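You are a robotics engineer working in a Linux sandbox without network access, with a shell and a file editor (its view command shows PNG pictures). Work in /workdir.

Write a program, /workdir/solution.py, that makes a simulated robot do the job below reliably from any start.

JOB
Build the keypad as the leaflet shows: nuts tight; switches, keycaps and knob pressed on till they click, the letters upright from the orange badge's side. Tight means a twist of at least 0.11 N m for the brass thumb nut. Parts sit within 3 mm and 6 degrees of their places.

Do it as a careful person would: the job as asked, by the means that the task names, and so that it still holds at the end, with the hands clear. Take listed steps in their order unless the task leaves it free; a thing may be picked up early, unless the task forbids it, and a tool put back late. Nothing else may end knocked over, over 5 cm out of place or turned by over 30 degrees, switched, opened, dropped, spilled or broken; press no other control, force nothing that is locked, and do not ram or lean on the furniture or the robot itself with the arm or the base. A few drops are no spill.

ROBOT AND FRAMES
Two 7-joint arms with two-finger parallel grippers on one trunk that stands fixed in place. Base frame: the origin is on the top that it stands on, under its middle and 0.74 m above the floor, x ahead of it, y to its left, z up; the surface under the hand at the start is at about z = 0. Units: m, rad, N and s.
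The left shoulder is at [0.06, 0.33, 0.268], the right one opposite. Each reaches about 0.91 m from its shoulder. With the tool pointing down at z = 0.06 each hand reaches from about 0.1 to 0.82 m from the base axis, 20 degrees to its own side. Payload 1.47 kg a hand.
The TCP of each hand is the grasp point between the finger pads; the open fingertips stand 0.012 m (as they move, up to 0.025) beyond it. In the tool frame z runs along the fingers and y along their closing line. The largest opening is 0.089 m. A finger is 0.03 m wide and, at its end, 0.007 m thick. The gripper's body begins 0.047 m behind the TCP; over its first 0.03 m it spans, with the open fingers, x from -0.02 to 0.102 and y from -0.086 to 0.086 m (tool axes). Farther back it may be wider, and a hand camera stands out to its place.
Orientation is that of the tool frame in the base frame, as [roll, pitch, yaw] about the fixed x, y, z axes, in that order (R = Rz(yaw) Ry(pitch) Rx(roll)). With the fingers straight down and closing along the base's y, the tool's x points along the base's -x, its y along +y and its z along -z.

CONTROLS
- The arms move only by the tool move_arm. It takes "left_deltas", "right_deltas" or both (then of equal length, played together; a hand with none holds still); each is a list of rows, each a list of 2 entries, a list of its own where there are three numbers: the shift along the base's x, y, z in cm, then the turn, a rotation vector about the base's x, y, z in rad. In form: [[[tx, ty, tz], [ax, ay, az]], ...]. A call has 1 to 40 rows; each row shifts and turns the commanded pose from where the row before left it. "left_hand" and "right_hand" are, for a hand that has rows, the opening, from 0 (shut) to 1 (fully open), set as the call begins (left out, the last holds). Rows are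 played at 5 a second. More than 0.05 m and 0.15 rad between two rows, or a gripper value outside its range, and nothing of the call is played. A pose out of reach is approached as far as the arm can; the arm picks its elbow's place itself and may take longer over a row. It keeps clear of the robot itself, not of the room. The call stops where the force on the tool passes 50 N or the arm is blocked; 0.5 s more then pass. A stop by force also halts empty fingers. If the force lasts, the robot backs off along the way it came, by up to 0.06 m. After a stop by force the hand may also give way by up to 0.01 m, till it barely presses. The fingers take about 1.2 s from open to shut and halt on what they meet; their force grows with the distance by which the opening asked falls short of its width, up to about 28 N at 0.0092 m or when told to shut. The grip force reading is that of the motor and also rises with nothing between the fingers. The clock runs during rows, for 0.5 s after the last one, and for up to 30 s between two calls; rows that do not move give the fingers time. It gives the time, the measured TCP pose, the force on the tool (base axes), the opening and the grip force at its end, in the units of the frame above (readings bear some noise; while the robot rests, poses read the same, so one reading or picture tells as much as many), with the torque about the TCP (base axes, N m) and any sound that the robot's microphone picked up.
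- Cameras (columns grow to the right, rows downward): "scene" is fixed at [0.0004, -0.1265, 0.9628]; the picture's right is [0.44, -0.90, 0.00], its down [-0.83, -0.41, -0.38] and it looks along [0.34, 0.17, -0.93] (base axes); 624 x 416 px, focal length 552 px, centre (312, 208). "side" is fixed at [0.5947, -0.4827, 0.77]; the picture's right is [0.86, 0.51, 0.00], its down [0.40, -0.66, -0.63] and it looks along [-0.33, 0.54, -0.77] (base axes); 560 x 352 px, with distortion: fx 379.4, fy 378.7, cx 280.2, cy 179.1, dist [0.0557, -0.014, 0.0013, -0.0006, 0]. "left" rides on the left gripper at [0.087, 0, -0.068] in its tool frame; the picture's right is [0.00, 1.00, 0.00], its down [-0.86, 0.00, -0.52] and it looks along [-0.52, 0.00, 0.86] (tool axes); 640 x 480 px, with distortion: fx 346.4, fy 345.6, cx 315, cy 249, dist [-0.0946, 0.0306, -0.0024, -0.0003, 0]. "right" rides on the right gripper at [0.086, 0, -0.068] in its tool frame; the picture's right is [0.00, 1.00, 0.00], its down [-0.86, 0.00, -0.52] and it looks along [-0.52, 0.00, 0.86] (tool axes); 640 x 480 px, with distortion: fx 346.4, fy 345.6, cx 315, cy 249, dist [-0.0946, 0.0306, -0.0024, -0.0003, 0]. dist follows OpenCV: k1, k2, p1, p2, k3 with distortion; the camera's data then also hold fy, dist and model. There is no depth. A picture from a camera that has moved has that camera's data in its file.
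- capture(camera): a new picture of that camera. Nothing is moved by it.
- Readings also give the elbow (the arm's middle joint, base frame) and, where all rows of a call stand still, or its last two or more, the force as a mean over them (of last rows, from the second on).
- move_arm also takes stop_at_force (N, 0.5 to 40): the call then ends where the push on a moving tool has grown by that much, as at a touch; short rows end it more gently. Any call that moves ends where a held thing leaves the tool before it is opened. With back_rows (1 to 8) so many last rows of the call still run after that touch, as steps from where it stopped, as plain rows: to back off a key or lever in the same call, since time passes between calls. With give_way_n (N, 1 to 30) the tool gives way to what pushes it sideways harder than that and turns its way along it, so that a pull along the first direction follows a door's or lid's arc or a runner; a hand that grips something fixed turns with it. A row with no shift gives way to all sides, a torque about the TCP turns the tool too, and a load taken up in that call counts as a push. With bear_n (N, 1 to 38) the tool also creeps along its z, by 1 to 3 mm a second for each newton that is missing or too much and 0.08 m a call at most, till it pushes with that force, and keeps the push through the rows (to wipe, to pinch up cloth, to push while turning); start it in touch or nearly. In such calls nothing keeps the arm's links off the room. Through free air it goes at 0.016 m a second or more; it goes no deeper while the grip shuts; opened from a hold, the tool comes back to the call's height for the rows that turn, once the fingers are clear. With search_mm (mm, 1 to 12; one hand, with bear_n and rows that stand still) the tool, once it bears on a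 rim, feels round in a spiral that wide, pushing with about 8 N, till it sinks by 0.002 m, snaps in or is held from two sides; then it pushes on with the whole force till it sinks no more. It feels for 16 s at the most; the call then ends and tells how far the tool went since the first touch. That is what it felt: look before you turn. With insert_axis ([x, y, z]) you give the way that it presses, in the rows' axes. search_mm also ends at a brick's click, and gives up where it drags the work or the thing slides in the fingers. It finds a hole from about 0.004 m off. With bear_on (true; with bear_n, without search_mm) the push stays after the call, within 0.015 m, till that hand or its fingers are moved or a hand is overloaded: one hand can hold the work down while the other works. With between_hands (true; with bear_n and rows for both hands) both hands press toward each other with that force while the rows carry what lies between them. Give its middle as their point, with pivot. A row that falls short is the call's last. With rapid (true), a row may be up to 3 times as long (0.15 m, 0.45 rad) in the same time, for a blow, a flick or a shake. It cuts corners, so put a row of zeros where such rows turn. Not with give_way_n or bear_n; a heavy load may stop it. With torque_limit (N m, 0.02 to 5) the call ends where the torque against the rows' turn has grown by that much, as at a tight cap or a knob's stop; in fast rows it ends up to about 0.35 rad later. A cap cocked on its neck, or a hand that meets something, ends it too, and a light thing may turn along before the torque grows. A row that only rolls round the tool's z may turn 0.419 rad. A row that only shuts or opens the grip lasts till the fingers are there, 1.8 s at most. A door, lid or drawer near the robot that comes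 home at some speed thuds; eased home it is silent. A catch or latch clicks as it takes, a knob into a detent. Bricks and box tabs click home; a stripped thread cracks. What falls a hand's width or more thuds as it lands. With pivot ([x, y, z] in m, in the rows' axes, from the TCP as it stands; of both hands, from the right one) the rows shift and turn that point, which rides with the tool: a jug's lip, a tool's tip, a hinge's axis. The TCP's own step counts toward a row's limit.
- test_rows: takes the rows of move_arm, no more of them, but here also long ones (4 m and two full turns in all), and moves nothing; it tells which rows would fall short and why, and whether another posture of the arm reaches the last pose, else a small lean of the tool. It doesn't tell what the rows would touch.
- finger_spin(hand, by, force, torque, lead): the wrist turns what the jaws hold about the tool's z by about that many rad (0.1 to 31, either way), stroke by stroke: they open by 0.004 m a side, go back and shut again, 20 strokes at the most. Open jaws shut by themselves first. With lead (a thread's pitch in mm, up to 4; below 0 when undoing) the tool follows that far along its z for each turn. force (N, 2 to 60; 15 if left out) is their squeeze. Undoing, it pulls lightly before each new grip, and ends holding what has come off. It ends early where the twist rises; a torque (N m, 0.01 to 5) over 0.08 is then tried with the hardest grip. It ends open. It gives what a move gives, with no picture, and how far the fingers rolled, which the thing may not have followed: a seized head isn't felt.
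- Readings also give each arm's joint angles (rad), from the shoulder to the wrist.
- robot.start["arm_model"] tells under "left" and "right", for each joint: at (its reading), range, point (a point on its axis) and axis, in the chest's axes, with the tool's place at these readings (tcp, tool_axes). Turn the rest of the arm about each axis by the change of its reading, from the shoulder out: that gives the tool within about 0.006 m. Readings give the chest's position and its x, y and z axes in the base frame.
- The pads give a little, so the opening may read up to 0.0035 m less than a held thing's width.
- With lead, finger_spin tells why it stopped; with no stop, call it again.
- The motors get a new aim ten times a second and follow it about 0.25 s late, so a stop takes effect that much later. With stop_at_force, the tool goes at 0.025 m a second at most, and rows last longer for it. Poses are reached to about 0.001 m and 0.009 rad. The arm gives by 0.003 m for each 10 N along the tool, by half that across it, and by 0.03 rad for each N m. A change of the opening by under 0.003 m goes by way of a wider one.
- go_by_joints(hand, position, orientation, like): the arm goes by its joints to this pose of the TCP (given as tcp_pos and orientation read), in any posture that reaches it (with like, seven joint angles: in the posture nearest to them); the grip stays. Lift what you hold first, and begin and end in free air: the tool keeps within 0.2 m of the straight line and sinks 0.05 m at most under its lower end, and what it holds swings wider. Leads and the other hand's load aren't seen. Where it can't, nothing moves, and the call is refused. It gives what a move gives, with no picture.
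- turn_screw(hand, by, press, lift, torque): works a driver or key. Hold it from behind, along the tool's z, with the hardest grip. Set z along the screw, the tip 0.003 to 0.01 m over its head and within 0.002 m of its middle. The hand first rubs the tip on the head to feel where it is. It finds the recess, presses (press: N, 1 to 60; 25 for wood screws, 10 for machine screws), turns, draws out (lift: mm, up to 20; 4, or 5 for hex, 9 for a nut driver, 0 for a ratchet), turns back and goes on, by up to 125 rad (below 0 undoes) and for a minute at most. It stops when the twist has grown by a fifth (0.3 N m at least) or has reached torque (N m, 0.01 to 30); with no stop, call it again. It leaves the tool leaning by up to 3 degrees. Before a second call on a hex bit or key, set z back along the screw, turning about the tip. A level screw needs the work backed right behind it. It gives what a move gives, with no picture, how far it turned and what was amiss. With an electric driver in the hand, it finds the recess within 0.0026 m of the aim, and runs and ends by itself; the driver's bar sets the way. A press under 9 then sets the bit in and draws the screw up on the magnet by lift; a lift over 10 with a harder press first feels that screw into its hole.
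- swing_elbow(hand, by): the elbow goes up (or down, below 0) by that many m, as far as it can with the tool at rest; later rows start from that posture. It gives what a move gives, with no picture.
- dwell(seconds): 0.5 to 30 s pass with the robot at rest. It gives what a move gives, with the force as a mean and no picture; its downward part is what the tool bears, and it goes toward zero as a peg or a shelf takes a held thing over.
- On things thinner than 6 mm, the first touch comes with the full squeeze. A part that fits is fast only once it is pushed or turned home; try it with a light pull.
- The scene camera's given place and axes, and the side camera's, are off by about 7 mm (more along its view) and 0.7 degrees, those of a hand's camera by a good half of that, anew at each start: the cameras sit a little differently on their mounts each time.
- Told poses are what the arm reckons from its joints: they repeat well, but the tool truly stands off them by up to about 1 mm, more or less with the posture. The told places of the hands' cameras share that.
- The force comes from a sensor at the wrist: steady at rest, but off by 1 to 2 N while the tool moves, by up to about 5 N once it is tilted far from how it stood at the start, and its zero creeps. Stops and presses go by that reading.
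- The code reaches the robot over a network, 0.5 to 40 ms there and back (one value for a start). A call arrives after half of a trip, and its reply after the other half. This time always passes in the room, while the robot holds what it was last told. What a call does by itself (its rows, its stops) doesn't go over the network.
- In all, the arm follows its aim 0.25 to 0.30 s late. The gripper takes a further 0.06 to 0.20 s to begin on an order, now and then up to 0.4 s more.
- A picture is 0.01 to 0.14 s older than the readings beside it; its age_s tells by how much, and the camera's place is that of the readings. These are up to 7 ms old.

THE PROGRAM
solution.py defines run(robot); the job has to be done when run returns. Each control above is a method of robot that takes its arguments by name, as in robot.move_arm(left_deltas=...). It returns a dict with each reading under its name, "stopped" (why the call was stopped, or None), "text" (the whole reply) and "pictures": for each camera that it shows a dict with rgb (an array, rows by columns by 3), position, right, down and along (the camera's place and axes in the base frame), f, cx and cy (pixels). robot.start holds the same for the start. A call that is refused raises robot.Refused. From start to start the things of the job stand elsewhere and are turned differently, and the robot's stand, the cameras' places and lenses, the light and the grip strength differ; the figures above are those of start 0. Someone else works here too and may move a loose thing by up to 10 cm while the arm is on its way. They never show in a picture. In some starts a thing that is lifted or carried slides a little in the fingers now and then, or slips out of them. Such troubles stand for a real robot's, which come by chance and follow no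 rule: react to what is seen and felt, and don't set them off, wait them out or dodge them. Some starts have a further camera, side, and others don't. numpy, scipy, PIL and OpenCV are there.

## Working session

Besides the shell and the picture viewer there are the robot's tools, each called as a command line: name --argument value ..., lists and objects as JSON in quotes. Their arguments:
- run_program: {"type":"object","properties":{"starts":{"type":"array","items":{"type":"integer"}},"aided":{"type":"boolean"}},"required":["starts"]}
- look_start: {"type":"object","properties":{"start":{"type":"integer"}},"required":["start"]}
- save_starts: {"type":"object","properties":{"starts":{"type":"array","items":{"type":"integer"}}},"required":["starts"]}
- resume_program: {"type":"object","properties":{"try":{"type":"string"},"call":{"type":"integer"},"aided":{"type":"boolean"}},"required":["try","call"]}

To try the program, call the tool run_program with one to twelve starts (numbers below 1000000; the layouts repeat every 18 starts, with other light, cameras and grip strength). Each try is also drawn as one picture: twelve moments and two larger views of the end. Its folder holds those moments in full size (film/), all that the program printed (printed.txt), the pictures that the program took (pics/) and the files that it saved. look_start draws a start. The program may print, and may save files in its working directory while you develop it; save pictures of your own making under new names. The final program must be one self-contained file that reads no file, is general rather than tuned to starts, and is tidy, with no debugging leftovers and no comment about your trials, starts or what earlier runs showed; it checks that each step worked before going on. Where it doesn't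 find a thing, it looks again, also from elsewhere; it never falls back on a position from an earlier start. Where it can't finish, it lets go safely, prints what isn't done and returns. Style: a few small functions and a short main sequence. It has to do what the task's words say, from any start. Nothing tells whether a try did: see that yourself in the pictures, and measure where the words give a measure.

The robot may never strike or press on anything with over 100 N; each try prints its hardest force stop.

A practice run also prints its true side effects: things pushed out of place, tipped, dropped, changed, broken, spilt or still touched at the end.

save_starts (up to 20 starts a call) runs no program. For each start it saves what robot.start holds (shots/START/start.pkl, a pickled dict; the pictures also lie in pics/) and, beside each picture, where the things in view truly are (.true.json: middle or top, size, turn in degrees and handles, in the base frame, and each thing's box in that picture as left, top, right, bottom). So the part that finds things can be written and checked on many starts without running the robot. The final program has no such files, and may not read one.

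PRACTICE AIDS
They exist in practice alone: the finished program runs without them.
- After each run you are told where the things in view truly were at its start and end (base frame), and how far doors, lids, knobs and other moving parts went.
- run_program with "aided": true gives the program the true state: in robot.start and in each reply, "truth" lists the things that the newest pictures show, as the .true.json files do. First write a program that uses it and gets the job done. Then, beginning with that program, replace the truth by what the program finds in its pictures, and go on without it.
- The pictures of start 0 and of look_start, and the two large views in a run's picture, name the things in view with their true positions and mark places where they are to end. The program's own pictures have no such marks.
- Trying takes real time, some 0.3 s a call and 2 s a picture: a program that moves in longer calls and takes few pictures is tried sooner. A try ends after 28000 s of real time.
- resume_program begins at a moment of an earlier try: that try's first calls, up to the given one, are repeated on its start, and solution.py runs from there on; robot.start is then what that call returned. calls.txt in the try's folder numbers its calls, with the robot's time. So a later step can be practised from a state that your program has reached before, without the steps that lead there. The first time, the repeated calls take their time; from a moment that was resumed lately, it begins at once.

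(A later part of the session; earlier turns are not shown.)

```bash
cd /workdir; ls -la dev tmp old; wc -l dev/*.py
```

```text
dev:
total 100
drwxr-xr-x  2 agent agent  4096 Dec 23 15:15 .
drwxr-xr-x 10 agent agent  4096 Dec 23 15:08 ..
-rw-r--r--  1 agent agent  1805 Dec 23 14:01 e1.py
-rw-r--r--  1 agent agent   916 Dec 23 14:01 fake.py
-rw-r--r--  1 agent agent   540 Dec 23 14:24 lab.py
-rw-r--r--  1 agent agent  2946 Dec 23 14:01 load.py
-rwxr-xr-x  1 agent agent   167 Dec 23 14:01 mk.sh
-rwxr-xr-x  1 agent agent   150 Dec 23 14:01 o.sh
-rw-r--r--  1 agent agent 10210 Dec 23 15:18 p1_geometry.py
-rw-r--r--  1 agent agent 12088 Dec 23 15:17 p2_view.py
-rw-r--r--  1 agent agent  2373 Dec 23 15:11 p3_room.py
-rw-r--r--  1 agent agent  8567 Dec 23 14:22 p4_arm.py
-rw-r--r--  1 agent agent 11455 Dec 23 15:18 p5_find.py
-rw-r--r--  1 agent agent  2471 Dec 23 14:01 spy.py
-rw-r--r--  1 agent agent  1557 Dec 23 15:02 t.py
-rw-r--r--  1 agent agent   760 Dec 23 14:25 t2.py
-rw-r--r--  1 agent agent  1036 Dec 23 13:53 tri.py

old:
total 144
drwxr-xr-x  3 agent agent 4096 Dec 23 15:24 .
drwxr-xr-x 10 agent agent 4096 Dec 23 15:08 ..
-rw-r--r--  1 agent agent 1531 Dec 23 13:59 ba.py
-rw-r--r--  1 agent agent 2304 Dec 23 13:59 base0.py
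-rw-r--r--  1 agent agent 3058 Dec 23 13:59 cal1.py
-rw-r--r--  1 agent agent  776 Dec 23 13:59 cal2.py
-rw-r--r--  1 agent agent 2333 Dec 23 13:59 cal3.py
-rw-r--r--  1 agent agent 4370 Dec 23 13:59 cal4.py
-rw-r--r--  1 agent agent 2453 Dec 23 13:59 cal5.py
drwxr-xr-x  2 agent agent 4096 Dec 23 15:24 dev_ctx5
-rw-r--r--  1 agent agent 1081 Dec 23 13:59 e1.py
-rw-r--r--  1 agent agent 1320 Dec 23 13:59 e10.py
-rw-r--r--  1 agent agent 2057 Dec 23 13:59 e2.py
-rw-r--r--  1 agent agent  772 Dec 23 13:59 e3.py
-rw-r--r--  1 agent agent 2339 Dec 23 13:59 e4.py
-rw-r--r--  1 agent agent 1198 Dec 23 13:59 e5.py
-rw-r--r--  1 agent agent 1132 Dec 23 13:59 e6.py
-rw-r--r--  1 agent agent  422 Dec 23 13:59 e7.py
-rw-r--r--  1 agent agent  593 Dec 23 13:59 e8.py
-rw-r--r--  1 agent agent 1313 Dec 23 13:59 e9.py
-rw-r--r--  1 agent agent 5274 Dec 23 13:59 fitdev.py
-rw-r--r--  1 agent agent 1190 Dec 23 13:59 kin0.py
-rw-r--r--  1 agent agent 2656 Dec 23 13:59 load.py
-rw-r--r--  1 agent agent 4507 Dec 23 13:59 m0.py
-rw-r--r--  1 agent agent 2242 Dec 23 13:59 m1.py
-rw-r--r--  1 agent agent 5981 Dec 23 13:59 m2.py
-rw-r--r--  1 agent agent 6499 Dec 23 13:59 p1_geometry.py
-rw-r--r--  1 agent agent 7814 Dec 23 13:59 p2_view.py
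-rw-r--r--  1 agent agent  307 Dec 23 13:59 t.py
-rw-r--r--  1 agent agent 1036 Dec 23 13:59 tri.py

tmp:
total 93316
drwxr-xr-x  2 agent agent     4096 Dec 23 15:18 .
drwxr-xr-x 10 agent agent     4096 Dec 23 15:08 ..
-rw-r--r--  1 agent agent  3218360 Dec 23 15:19 a.png
-rw-r--r--  1 agent agent  1017607 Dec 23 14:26 b.png
-rw-r--r--  1 agent agent      924 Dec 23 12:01 finger.pkl
-rw-r--r--  1 agent agent 64004470 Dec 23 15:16 go.pkl
-rw-r--r--  1 agent agent 19138973 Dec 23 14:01 log.pkl
-rw-r--r--  1 agent agent      446 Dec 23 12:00 mounts.pkl
-rw-r--r--  1 agent agent    10163 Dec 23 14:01 out.txt
-rw-r--r--  1 agent agent  2410670 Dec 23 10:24 scenes0.png
-rw-r--r--  1 agent agent  2270621 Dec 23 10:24 scenes1.png
-rw-r--r--  1 agent agent  2443104 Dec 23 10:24 scenes2.png
-rw-r--r--  1 agent agent   956997 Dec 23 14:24 tones.pkl
-rw-r--r--  1 agent agent      659 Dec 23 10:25 truth.py
-rw-r--r--  1 agent agent      233 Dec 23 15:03 v1.py
-rw-r--r--  1 agent agent      824 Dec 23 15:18 v10.py
-rw-r--r--  1 agent agent     1188 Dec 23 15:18 v11.py
-rw-r--r--  1 agent agent     1376 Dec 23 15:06 v2.py
-rw-r--r--  1 agent agent     1284 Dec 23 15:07 v3.py
-rw-r--r--  1 agent agent     1211 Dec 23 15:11 v4.py
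-rw-r--r--  1 agent agent      993 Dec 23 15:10 v5.py
-rw-r--r--  1 agent agent      947 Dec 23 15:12 v6.py
-rw-r--r--  1 agent agent     1351 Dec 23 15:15 v7.py
-rw-r--r--  1 agent agent     1152 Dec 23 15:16 v8.py
-rw-r--r--  1 agent agent      733 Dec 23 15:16 v9.py
   30 dev/e1.py
   15 dev/fake.py
    7 dev/lab.py
   43 dev/load.py
  224 dev/p1_geometry.py
  205 dev/p2_view.py
   50 dev/p3_room.py
  166 dev/p4_arm.py
  210 dev/p5_find.py
   33 dev/spy.py
   21 dev/t.py
   12 dev/t2.py
   20 dev/tri.py
 1036 total
```

```bash
cd /workdir/dev; cat p1_geometry.py p2_view.py
```

```text
"""Builds the shortcut keypad: foam, circuit board, plate, nuts, switches, keycaps and knob."""
from functools import cached_property, lru_cache

import cv2
import numpy as np
from numpy.linalg import inv, norm
from scipy.spatial import ConvexHull
from scipy.spatial.transform import Rotation

MM, DEG = 0.001, np.pi / 180
X, Y, Z = np.eye(3)


class Trouble(Exception):
    """A step did not work out."""


# ------------------------------------------------------------------ poses (most take whole stacks)

def pose(at=(0, 0, 0), turn=(0, 0, 0)):
    """A 4x4 pose from a place and a rotation vector."""
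    at, turn = np.broadcast_arrays(np.asarray(at, float), np.asarray(turn, float))
    T = np.zeros(at.shape[:-1] + (4, 4))
    T[..., :3, :3] = Rotation.from_rotvec(turn.reshape(-1, 3).copy()).as_matrix().reshape(at.shape + (3,))
    T[..., :3, 3], T[..., 3, 3] = at, 1
    return T


def along(axis, length):
    return pose(np.multiply.outer(length, axis))


def about(axis, angle):
    return pose(turn=np.multiply.outer(angle, axis))


def with_axes(at, axes):
    return pose(at, Rotation.from_matrix(np.transpose(axes)).as_rotvec())


def apply(T, points):
    moved = np.atleast_2d(points) @ np.swapaxes(T[..., :3, :3], -1, -2) + T[..., None, :3, 3]
    return moved if np.ndim(points) > 1 else moved[..., 0, :]


def turn_between(A, B):
    return Rotation.from_matrix(B[..., :3, :3] @ np.swapaxes(A[..., :3, :3], -1, -2)).as_rotvec()


def tilt(T):
    return np.arccos(np.clip(T[..., 2, 2], -1, 1))


def level(T):
    """The same pose with its z axis set plumb."""
    return pose(T[:3, 3], np.arctan2(T[1, 0] - T[0, 1], T[0, 0] + T[1, 1]) * Z)


def unit(v):
    return v / np.maximum(norm(v, axis=-1, keepdims=True), 1e-12)


def grid(*axes):
    return np.stack(np.meshgrid(*axes, indexing='ij'), -1).reshape(-1, len(axes))


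def turns(count):
    return np.arange(count) * 2 * np.pi / count


DOWN = about(Y, np.pi)


# ------------------------------------------------------------------ shapes (given in mm)

def ring(z, w, d=None, corner=0.0, at=(0, 0)):
    """A rounded rectangle w by d at height z; a circle if d is None."""
    if d is None:
        xy = w / 2 * 1.004 * np.c_[np.cos(turns(24)), np.sin(turns(24))]
    else:
        xy = np.array([(sx * (w / 2 - corner + corner * np.cos(a)), sy * (d / 2 - corner + corner * np.sin(a)))
                       for sx in (-1, 1) for sy in (-1, 1) for a in np.linspace(0, np.pi / 2, 4)])
    return np.c_[xy + at, np.full(len(xy), z)] * MM


class Solid:
    """A convex body of one paint: the hull of some points."""

    def __init__(self, paint, *points):
        hull = ConvexHull(np.unique(np.vstack(points).round(7), axis=0))
        self.paint, self.corners = paint, hull.points[hull.vertices]
        self.middle, self.half = (hull.max_bound + hull.min_bound) / 2, (hull.max_bound - hull.min_bound) / 2
        self.faces, self.normals = hull.points[hull.simplices], hull.equations[:, :3]
        self.planes = np.unique(hull.equations.round(6), axis=0)
        f, k = np.nonzero(hull.neighbors > np.arange(len(hull.simplices))[:, None])
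        sides = np.stack([self.normals[f], self.normals[hull.neighbors[f, k]]], 1)
        ends = np.stack([self.faces[f, (k + 1) % 3], self.faces[f, (k + 2) % 3]], 1)
        bend = (sides[:, 0] * sides[:, 1]).sum(1)
        self.sides, self.ends, self.sharp = sides[bend < 0.9999], ends[bend < 0.9999], bend[bend < 0.9999] < 0.8

    def edges(self, eye, step):
        """Points and directions along the outline and the creases that face the eye."""
        facing = np.einsum('ijk,ik->ij', self.sides, eye - self.ends[:, 0]) > 0
        ends = self.ends[(facing.sum(1) == 1) | (facing.all(1) & self.sharp)]
        run = ends[:, 1] - ends[:, 0]
        length = norm(run, axis=1)
        total = np.cumsum(length)
        marks = np.arange(step / 2, length.sum(), step)
        i = np.searchsorted(total, marks).clip(max=len(total) - 1)
        return ends[i, 1] - run[i] * ((total[i] - marks) / length[i])[:, None], unit(run[i])

    def surface(self, step):
        """Points all over the faces, about a step apart, and their normals."""
        a, sides = self.faces[:, 0], self.faces[:, 1:] - self.faces[:, :1]
        total = np.cumsum(norm(np.cross(sides[:, 0], sides[:, 1]), axis=1) / 2) / step ** 2
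        marks = np.arange(0.5, total[-1])
        i, uv = np.searchsorted(total, marks), np.outer(marks, [0.7549, 0.5698]) % 1
        uv = np.where(uv.sum(1, keepdims=True) > 1, 1 - uv, uv)
        return a[i] + np.einsum('ij,ijk->ik', uv, sides[i]), self.normals[i]

    @cached_property
    def skin(self):
        return np.vstack([self.corners, self.surface(self.half.max() / 5)[0]])

    def distance(self, points, within):
        """At least how far the points lie outside the body; worked out closely only within that reach."""
        out = np.abs(points - self.middle) - self.half
        out = norm(np.maximum(out, 0), axis=-1) + np.minimum(out.max(-1), 0)
        near = out < within
        out[near] = np.maximum(out[near], (points[near] @ self.planes[:, :3].T + self.planes[:, 3]).max(-1))
        return out

    def hides(self, eye, points, margin=-0.02 * MM):
        """Which points lie behind or inside the body, grown by the margin."""
        n, c = self.planes[:, :3], self.planes[:, 3] - margin
        start = eye @ n.T + c
        rate = points @ n.T + c - start
        t = -start / np.where(np.abs(rate) < 1e-12, 1e-12, rate)
        return np.where(rate < 0, t, 0).max(-1) < np.minimum(np.where(rate >= 0, t, 1).min(-1), 1)


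def prism(paint, z0, z1, *outline, **where):
    return Solid(paint, ring(z0, *outline, **where), ring(z1, *outline, **where))


def mark(paint, z, *outline, **where):
    """A hole or an inlay in a face at height z."""
    return prism(paint, z - 0.04, z + 0.04, *outline, **where)


def strip(paint, thickness):
    return [prism(paint, 0, thickness, 196, 42, 3)] + [mark('hole', thickness, 5.5, at=at) for at in STUDS]


def keycap(paint):
    return [Solid(paint, ring(0, 18, 18, 1.3), ring(8.5, 17.5, 17.5, 1.6), ring(12, 15.2, 15.2, 1.7)),
            mark('hole', 0, 5.8, 5.8)]


def finger_plate(y0, y1, y1_behind, width, z0, z1, corner):
    pad = ring(y0, width, z0 - z1, corner, at=(0, (z0 + z1) / 2))[:, [0, 2, 1]]
    back = pad.copy()
    back[:, 1] = np.interp(pad[:, 2] / MM, [z1, z0], [y1_behind, y1]) * MM
    return Solid('robot', pad, back)


# A thing's origin is in the middle of its underside; x is the reading direction and y points away from the badge.
STUDS, KEYS, SHAFT = [(-87, 7), (87, 7)], [(-58 + 21 * i, 0) for i in range(5)], (55, 0)
CAPS = ['red', 'green', 'yellow', 'blue', 'white']
SHAPES = {
    'base': [prism('steel', 0, 10.8, 199.6, 51.4, 4)]
            + [Solid('steel', ring(11, 4.8, at=at), ring(25.5, 4.8, at=at), ring(26.6, 3, at=at)) for at in STUDS],
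    'foam': strip('foam', 3),
    'circuit': strip('green', 1.6) + [prism('steel', 1.6, 5.8, 12, 12, at=SHAFT), prism('steel', 5.8, 19, 6, at=SHAFT)],
    'plate': strip('purple', 5) + [mark('hole', 5, 14, 14, at=at) for at in KEYS] + [mark('hole', 5, 14.7, 14.7, at=SHAFT)],
    'nut': [prism('brass', 0, 3, 12.5), Solid('brass', ring(3, 17.7), ring(9.8, 17.7), ring(10.6, 16)),
            mark('hole', 10.6, 5.6), mark('hole', 0, 5.6)],
    'switch': [prism('black', 0, 4.5, 13.7, 13.7), prism('black', 4.5, 4.8, 14.7, 14.7),
               Solid('white', ring(4.8, 14.7, 14.7, 1), ring(9.9, 13.8, 13.8, 1), ring(10.7, 12.4, 12.4, 1)),
               prism('red', 10.7, 11.2, 6.3, 6.3), prism('red', 11.2, 15.8, 3.6, 3.6, 1.5)],
    'knob': [Solid('black', ring(0, 19.5), ring(14.3, 19.5), ring(15.8, 17.4)), mark('steel', 15.8, 16.2),
             mark('hole', 0, 6.5)],
    **{colour: keycap(colour) for colour in CAPS},
    'board': [prism('wood', 0, 8, 560, 250, 8)] + [prism('wood', 8, 17, 6, 26, at=(x, 88)) for x in (-125, -15, 95, 205)]
             + [prism('wood', 8, 17, 26, 6, at=(-238, y)) for y in (-45, 65)],
    'leaflet': [Solid('paper', ring(0, 422, 200, at=(0, 97)), ring(262, 422, 3, at=(0, 149)))],
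}

# The robot's camera stand and the columns of its arms, in the base frame.
TRUNK = [prism('robot', 0, 45, 102), prism('robot', 45, 92, 72), prism('robot', 90, 106, 190, 58, 6, at=(-22, 0)),
         Solid('robot', ring(100, 36, at=(-2, 0)), ring(700, 36, at=(-150, 0)))]
TRUNK += [prism('robot', 0, top, w, at=(60, y)) for y in (-330, 330) for top, w in ((12, 127), (330, 96))]

# A finger's origin is in the middle of its pad's end, with y pointing outward.
FINGER = [finger_plate(0, 2, 2, 28, -1, -37.1, 0.6), finger_plate(2, 6.7, 8.35, 32.6, 0, -38, 3),
          finger_plate(5, 13.85, 13.95, 16.9, -11.1, -45, 0.3),
          Solid('robot', *[ring(x, 11.9, at=(10.95, -45.4))[:, [2, 0, 1]] for x in (-13.8, 13.8)])]
LINKAGE = Solid('robot', np.array([(x, y, z) for x in (-15, 15) for y, z in
                                    ((3, -44), (18, -45), (42, -58), (42, -85), (-12, -85))]) * MM)
OPEN = 88.9 * MM


def tip_reach(width):
    """How far the fingertips stand beyond the TCP at this opening."""
    return -31.9 * MM + np.sqrt((56.3 * MM) ** 2 - (width / 2 - 8.6 * MM) ** 2)


def finger_poses(width):
    return about(Z, turns(2)) @ pose([0, width / 2, tip_reach(width)])


def balls(points, radius):
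    return np.concatenate([points, np.broadcast_to(radius, points.shape[:-1])[..., None]], -1)


def hand_balls(width):
    """Balls (x, y, z, radius) in the tool frame that cover the hand, with a margin where it is bulky."""
    finger = np.vstack([grid(np.linspace(-15.7, 15.7, 8), [0, 7], [0, -4, -9, -15, -22, -30]),
                        grid([-8, 0, 8], [14], [-11, -16, -22, -30])]) * MM
    side = width / MM * 0.35 + 40
    body = [balls(grid([0], [-side, side], [-62, -85]), 21), balls(grid([0], [8 - side, side - 8], [-48]), 19),
            balls(grid([0], [-22, 22], [-78, -105, -130]), 39), balls(grid([-40], [-12, 12], [-100]), 25),
            balls(np.array([(90, 0, -80), (88, 0, -95), (60, 0, -115)]), 25), balls(grid([0], [0], [-165, -205, -240]), 53)]
    return np.vstack([balls(apply(finger_poses(width), finger).reshape(-1, 3), 0), np.vstack(body) * MM])


# ---------------------------------------------------------------- pictures

# Each paint's log brightness, warmth and greenness, and how far these may be off.
PAINTS = {
    'mat': [(4.55, -0.38, 0.075), (0.7, 0.15, 0.06)], 'wood': [(4.85, 0.61, 0.1), (0.7, 0.16, 0.06)],
    'red': [(4.35, 1.15, -0.4), (1, 0.65, 0.3)], 'green': [(4.35, -0.2, 0.68), (0.9, 0.5, 0.45)],
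    'yellow': [(4.55, 1.65, 0.6), (0.9, 0.7, 0.35)], 'blue': [(4.4, -0.95, -0.01), (0.9, 0.45, 0.1)],
    'white': [(5.3, 0.13, 0.045), (0.85, 0.22, 0.07)], 'black': [(3.3, 0.1, 0.07), (0.8, 0.9, 0.15)],
    'brass': [(4.7, 0.95, 0.28), (1.2, 0.55, 0.13)], 'steel': [(5.2, 0.13, 0.045), (1, 0.22, 0.07)],
    'foam': [(4.1, 0.08, 0.03), (0.45, 0.2, 0.07)], 'purple': [(4.8, -0.22, -0.35), (0.8, 0.3, 0.2)],
    'orange': [(4.7, 1.4, 0.1), (1.2, 0.6, 0.22)], 'mustard': [(4.3, 1.45, 0.55), (1.3, 0.8, 0.38)],
    'paper': [(5.2, 0.15, 0.05), (0.9, 0.3, 0.1)],
}


def sample(image, uv, how=cv2.INTER_LINEAR):
    """The image's values at pixel places of any shape."""
    flat = np.asarray(uv, np.float32).reshape(-1, 2)
    block = np.resize(flat, (len(flat) // 512 + 1, 512, 2))
    values = cv2.remap(image, block, None, how, borderMode=cv2.BORDER_REPLICATE)
    return values.reshape(-1, *image.shape[2:])[:len(flat)].reshape(*np.shape(uv)[:-1], *image.shape[2:])


def even_tones(rgb):
    """Log brightness, warmth and greenness, with the light evened out by way of the mat and the wood in view."""
    tones = np.log(rgb + 6) @ np.float32([[1 / 3, 1, -0.5], [1 / 3, 0, 1], [1 / 3, -1, -0.5]])
    off = tones[::4, ::4] - np.float32([PAINTS[paint][0] for paint in ('mat', 'wood')])[:, None, None]
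    cast = np.zeros(3)
    for gate in ((1, 0.25, 0.08), (1, 0.15, 0.06), (1.3, 0.14, 0.05)):
        weight = np.exp(-(np.square(np.square((off - cast) / gate))).sum(3, keepdims=True)) + 1e-9
        cast = (off * weight).sum((0, 1, 2)) / weight.sum()
    light = np.concatenate([off * weight, weight], 3).sum(0)
    light = cv2.GaussianBlur(light, (0, 0), 3) + 0.05 * cv2.GaussianBlur(light, (0, 0), 12) + 0.005 * light.mean((0, 1))
    return tones - cv2.resize(np.float32(light[..., :3] / light[..., 3:]), rgb.shape[1::-1])


class View:
    """A hand camera's picture, with the pose of the tool that carried the camera."""

    def __init__(self, picture, tool, mount, width):
        self.rgb = picture['rgb'].astype(np.float32)
        self.focal = np.array([picture['f'], picture.get('fy', picture['f'])])
        self.centre = np.array([picture['cx'], picture['cy']])
        self.dist = np.array(picture.get('dist', np.zeros(5)))
        self.tool, self.camera, self.width = tool, tool @ mount, width
        self.eye = self.camera[:3, 3]
        self.blockers = [(tool @ F, FINGER + [LINKAGE]) for F in finger_poses(width)]
        self.unexplained, self.maps = None, {}

    @cached_property
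    def likeness(self):
        """For each paint, how well each pixel matches it, from 0 to 100."""
        tones = cv2.split(even_tones(self.rgb))
        misses = {paint: sum(cv2.pow((tone - middle) / half, 6) for tone, middle, half in zip(tones, *box))
                  for paint, box in PAINTS.items()}
        misses['brass'] = np.where(self.rgb[..., 0] > 242, np.minimum(misses['brass'], 0.6), misses['brass'])  # glare
        return {paint: np.int8(100 / (1 + miss)) for paint, miss in misses.items()}

    def explain(self, things):
        """From now on, what these things and the fingers account for is no evidence of anything else."""
        masks = {}
        for T, solids in self.blockers + [(thing.pose, thing.shape) for thing in things]:
            for solid in solids:
                points = apply(T, solid.skin)
                uv = self.project(points[(points - self.eye) @ self.camera[:3, 2] > 0.02])
                if solid.paint not in ('hole', 'wood') and self.shows(uv, -40).any():
                    mask = masks.setdefault(solid.paint, np.zeros(self.rgb.shape[:2], np.uint8))
                    cv2.fillConvexPoly(mask, cv2.convexHull(uv.round().astype(np.int32)), 1)
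        self.unexplained, self.maps = np.ones(self.rgb.shape[:2], bool), {}
        self.unexplained[[0, -1]] = self.unexplained[:, [0, -1]] = False
        for paint, mask in masks.items():
            theirs = True if paint in ('robot', 'paper') else self.likeness[paint] > 15
            self.unexplained &= ~(theirs & (cv2.dilate(mask, np.ones((7, 7))) > 0))

    def pixels(self, points):
        """The flat index of the pixel where each point shows; of one on the border, if it lies outside."""
        u, v = np.moveaxis(self.project(points) + 0.5, -1, 0).astype(np.int32)
        height, width = self.rgb.shape[:2]
        return v.clip(0, height - 1) * width + u.clip(0, width - 1)

    def evidence(self, paint, pixels):
        """How much these pixels speak for the paint (up to 1) or against it (down to -1)."""
        if paint not in self.maps:
            match = self.likeness[paint] / np.float32(100)
            ground = np.maximum(self.likeness['mat'], self.likeness['wood'] * (paint != 'wood')) / np.float32(100)
            self.maps[paint] = np.int8(100 * self.unexplained * (match * (1 - 0.7 * ground) - (1 - match) * (0.4 + 0.6 * ground)))
        return self.maps[paint].take(pixels) / np.float32(100)

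    def project(self, points):
        q = (points - self.eye.astype(points.dtype)) @ self.camera[:3, :3].astype(points.dtype)
        x, y = (np.clip(q[..., k] / np.maximum(q[..., 2], 1e-3), -1.6, 1.6) for k in (0, 1))
        k1, k2, p1, p2, k3 = self.dist.tolist()
        r2 = x * x + y * y
        gain = 1 + r2 * (k1 + r2 * (k2 + r2 * k3))
        return np.stack([x * gain + 2 * p1 * x * y + p2 * (r2 + 2 * x * x),
                         y * gain + p1 * (r2 + 2 * y * y) + 2 * p2 * x * y], -1) * self.focal + self.centre

    def shows(self, uv, border=5):
        return ((uv > border) & (uv < np.array(self.rgb.shape[1::-1]) - 1 - border)).all(-1)

    def edge_points(self, shape, T, step, blockers):
        """The shape's visible edge points in its own frame, with their pixels and normals there."""
        eye, found = apply(inv(T), self.eye), []
        for solid in shape:
            points, along = solid.edges(eye, step)
            seen = np.ones(len(points), bool)
            for other in shape:
                if other is not solid:
                    seen &= ~other.hides(eye, points)
            found.append(np.c_[points, along][seen])
        found = np.vstack(found)
        for B, solids in blockers:
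            for solid in solids:
                found = found[~solid.hides(apply(inv(B), self.eye), apply(inv(B) @ T, found[:, :3]), 0.7 * MM)]
        uv = self.project(apply(T, found[:, :3]))
        run = unit(self.project(apply(T, found[:, :3] + 0.1 * MM * found[:, 3:])) - uv)
        seen = self.shows(uv)
        return found[seen, :3], uv[seen], np.c_[run[:, 1], -run[:, 0]][seen]

    def nearest_edges(self, uv, normal, radius):
        """The shift along each normal to the picture's edge there, and that edge's strength."""
        steps = np.arange(-radius - 1, radius + 1.1, 0.5)
        line = uv[:, None] + steps[:, None] * normal[:, None]
        across = np.c_[-normal[:, 1], normal[:, 0]][:, None]
        profile = sum(sample(self.rgb, line + k * across, cv2.INTER_CUBIC) for k in (-1, 0, 1)) / 3
        slope = np.linalg.norm(profile[:, 2:] - profile[:, :-2], axis=2)
        slope /= np.sqrt(profile[:, 1:-1].mean((1, 2)) / 80 + 0.1)[:, None]
        before, peak, after, steps = slope[:, :-2], slope[:, 1:-1], slope[:, 2:], steps[2:-2]
        merit = np.sqrt(peak) * (peak >= before) * (peak > after) * np.exp(-(steps / radius) ** 2)
        best = np.arange(len(uv)), merit.argmax(1)
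        bend = np.minimum(before[best] - 2 * peak[best] + after[best], -1e-6)
        shift = steps[best[1]] + np.clip(0.25 * (before[best] - after[best]) / bend, -0.5, 0.5)
        return shift, peak[best] * (merit[best] > 0)


def edge_equations(view, shape, T, radius, step, blockers, frame):
    """Rows that tie a small motion of the frame (on which the shape rides) to the picture's edges."""
    points, uv, normal = view.edge_points(shape, T, step, blockers)
    shift, strength = view.nearest_edges(uv, normal, radius)
    points = apply(inv(frame) @ T, points)
    rate = np.stack([((view.project(apply(frame, points + 1e-5 * e)) - uv) * normal).sum(1) / 1e-5 for e in (X, Y, Z)], 1)
    return np.c_[rate, np.cross(points, rate)], shift, np.clip(strength / 12, 0, 1) ** 2, uv, normal


def robust_step(J, shift, weight, radius, slack, moved):
    """The motion that best explains the shifts, held back by the slack around the first guess."""
    stiffness, step = 1 / np.square(slack), np.zeros(len(slack))
    for scale in (1.0, 0.6, 0.4, 0.3, 0.25, 0.25):
        w = weight / (1 + ((shift - J @ step) / (scale * radius)) ** 2) ** 2 / (0.5 * radius) ** 2
        step = np.linalg.solve(J.T @ (J * w[:, None]) + np.diag(stiffness), J.T @ (w * shift) - stiffness * moved)
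    return step


def fit_edges(views, shape, T, slack, radii=(5, 4, 3, 2, 2), step=1 * MM, blockers=()):
    """Refines a pose on the pictures' edges. Returns it and the share of its edges that were found."""
    moved, share = np.zeros(6), 0.0
    for radius in radii:
        rows = [edge_equations(v, shape, T, radius, step, v.blockers + list(blockers), T)[:3] for v in views]
        J, shift, weight = (np.concatenate(a) for a in zip(*rows))
        if len(shift) < 12:
            return T, 0.0
        change = robust_step(J, shift, weight, radius, slack, moved)
        T, moved = T @ pose(change[:3], change[3:]), moved + change
        share = np.mean(weight * (np.abs(shift - J @ change) < 0.9))
    return T, share


def fit_mount(shots, mount):
    """Finds where the camera truly sits on the hand from the outlines of the hand's own fingers.
    Shots are (picture, opening). Returns the mount and the median miss in pixels."""
    slack, moved = [4 * MM] * 3 + [0.005] * 3, np.zeros(6)
    for radius in (30, 24, 18, 12, 8, 5, 3, 2, 2, 2):
        rows = []
        for picture, width in shots:
            view = View(picture, np.eye(4), mount, width)
            view.rgb = np.clip(view.rgb, 0, 255)
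            for F in finger_poses(width):
                J, shift, weight, uv, normal = edge_equations(view, FINGER, F, radius, 1.5 * MM, [], mount)
                shift, weight = finger_outline(view, F, uv, normal, radius)
                rows.append((J, shift, weight))
        J, shift, weight = (np.concatenate(a) for a in zip(*rows))
        change = robust_step(-J, shift, weight, radius, slack, moved)
        mount, moved = mount @ pose(change[:3], change[3:]), moved + change
    return mount, np.median(np.abs(shift + J @ change)[weight > 0.5]), (weight > 0.5).sum()


def finger_outline(view, F, uv, normal, radius):
    """Like nearest_edges, but only for the finger's outline: steps from dark to bright."""
    mask = np.zeros(view.rgb.shape[:2], np.float32)
    for solid in FINGER:
        cv2.fillConvexPoly(mask, cv2.convexHull(view.project(apply(F, solid.corners)).round().astype(np.int32)), 1)
    outward = sample(mask, uv - 2.5 * normal) - sample(mask, uv + 2.5 * normal)
    steps = np.arange(-radius - 3, radius + 3.1, 0.5)
    sign = np.where(outward < 0, -1, 1)
    grey = sample(view.rgb, uv[:, None] + steps[:, None] * (sign[:, None] * normal)[:, None], cv2.INTER_CUBIC).mean(2)
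    inside, outside, rise = grey[:, :-12], grey[:, 12:], grey[:, 7:-5] - grey[:, 5:-7]
    merit = rise / (inside + 20) * (outside > 1.5 * inside + 8)
    best = np.clip(merit.argmax(1), 1, merit.shape[1] - 2)
    i = np.arange(len(uv))
    best = np.clip(best + np.stack([rise[i, best + k] for k in (-1, 0, 1)]).argmax(0) - 1, 1, merit.shape[1] - 2)
    before, peak, after = (rise[i, best + k] for k in (-1, 0, 1))
    shift = steps[6:-6][best] + np.clip(0.25 * (before - after) / np.minimum(before - 2 * peak + after, -1e-6), -0.5, 0.5)
    return sign * shift, (np.abs(outward) > 0.9) * (merit[i, best] > 0.1) * 1.0
```

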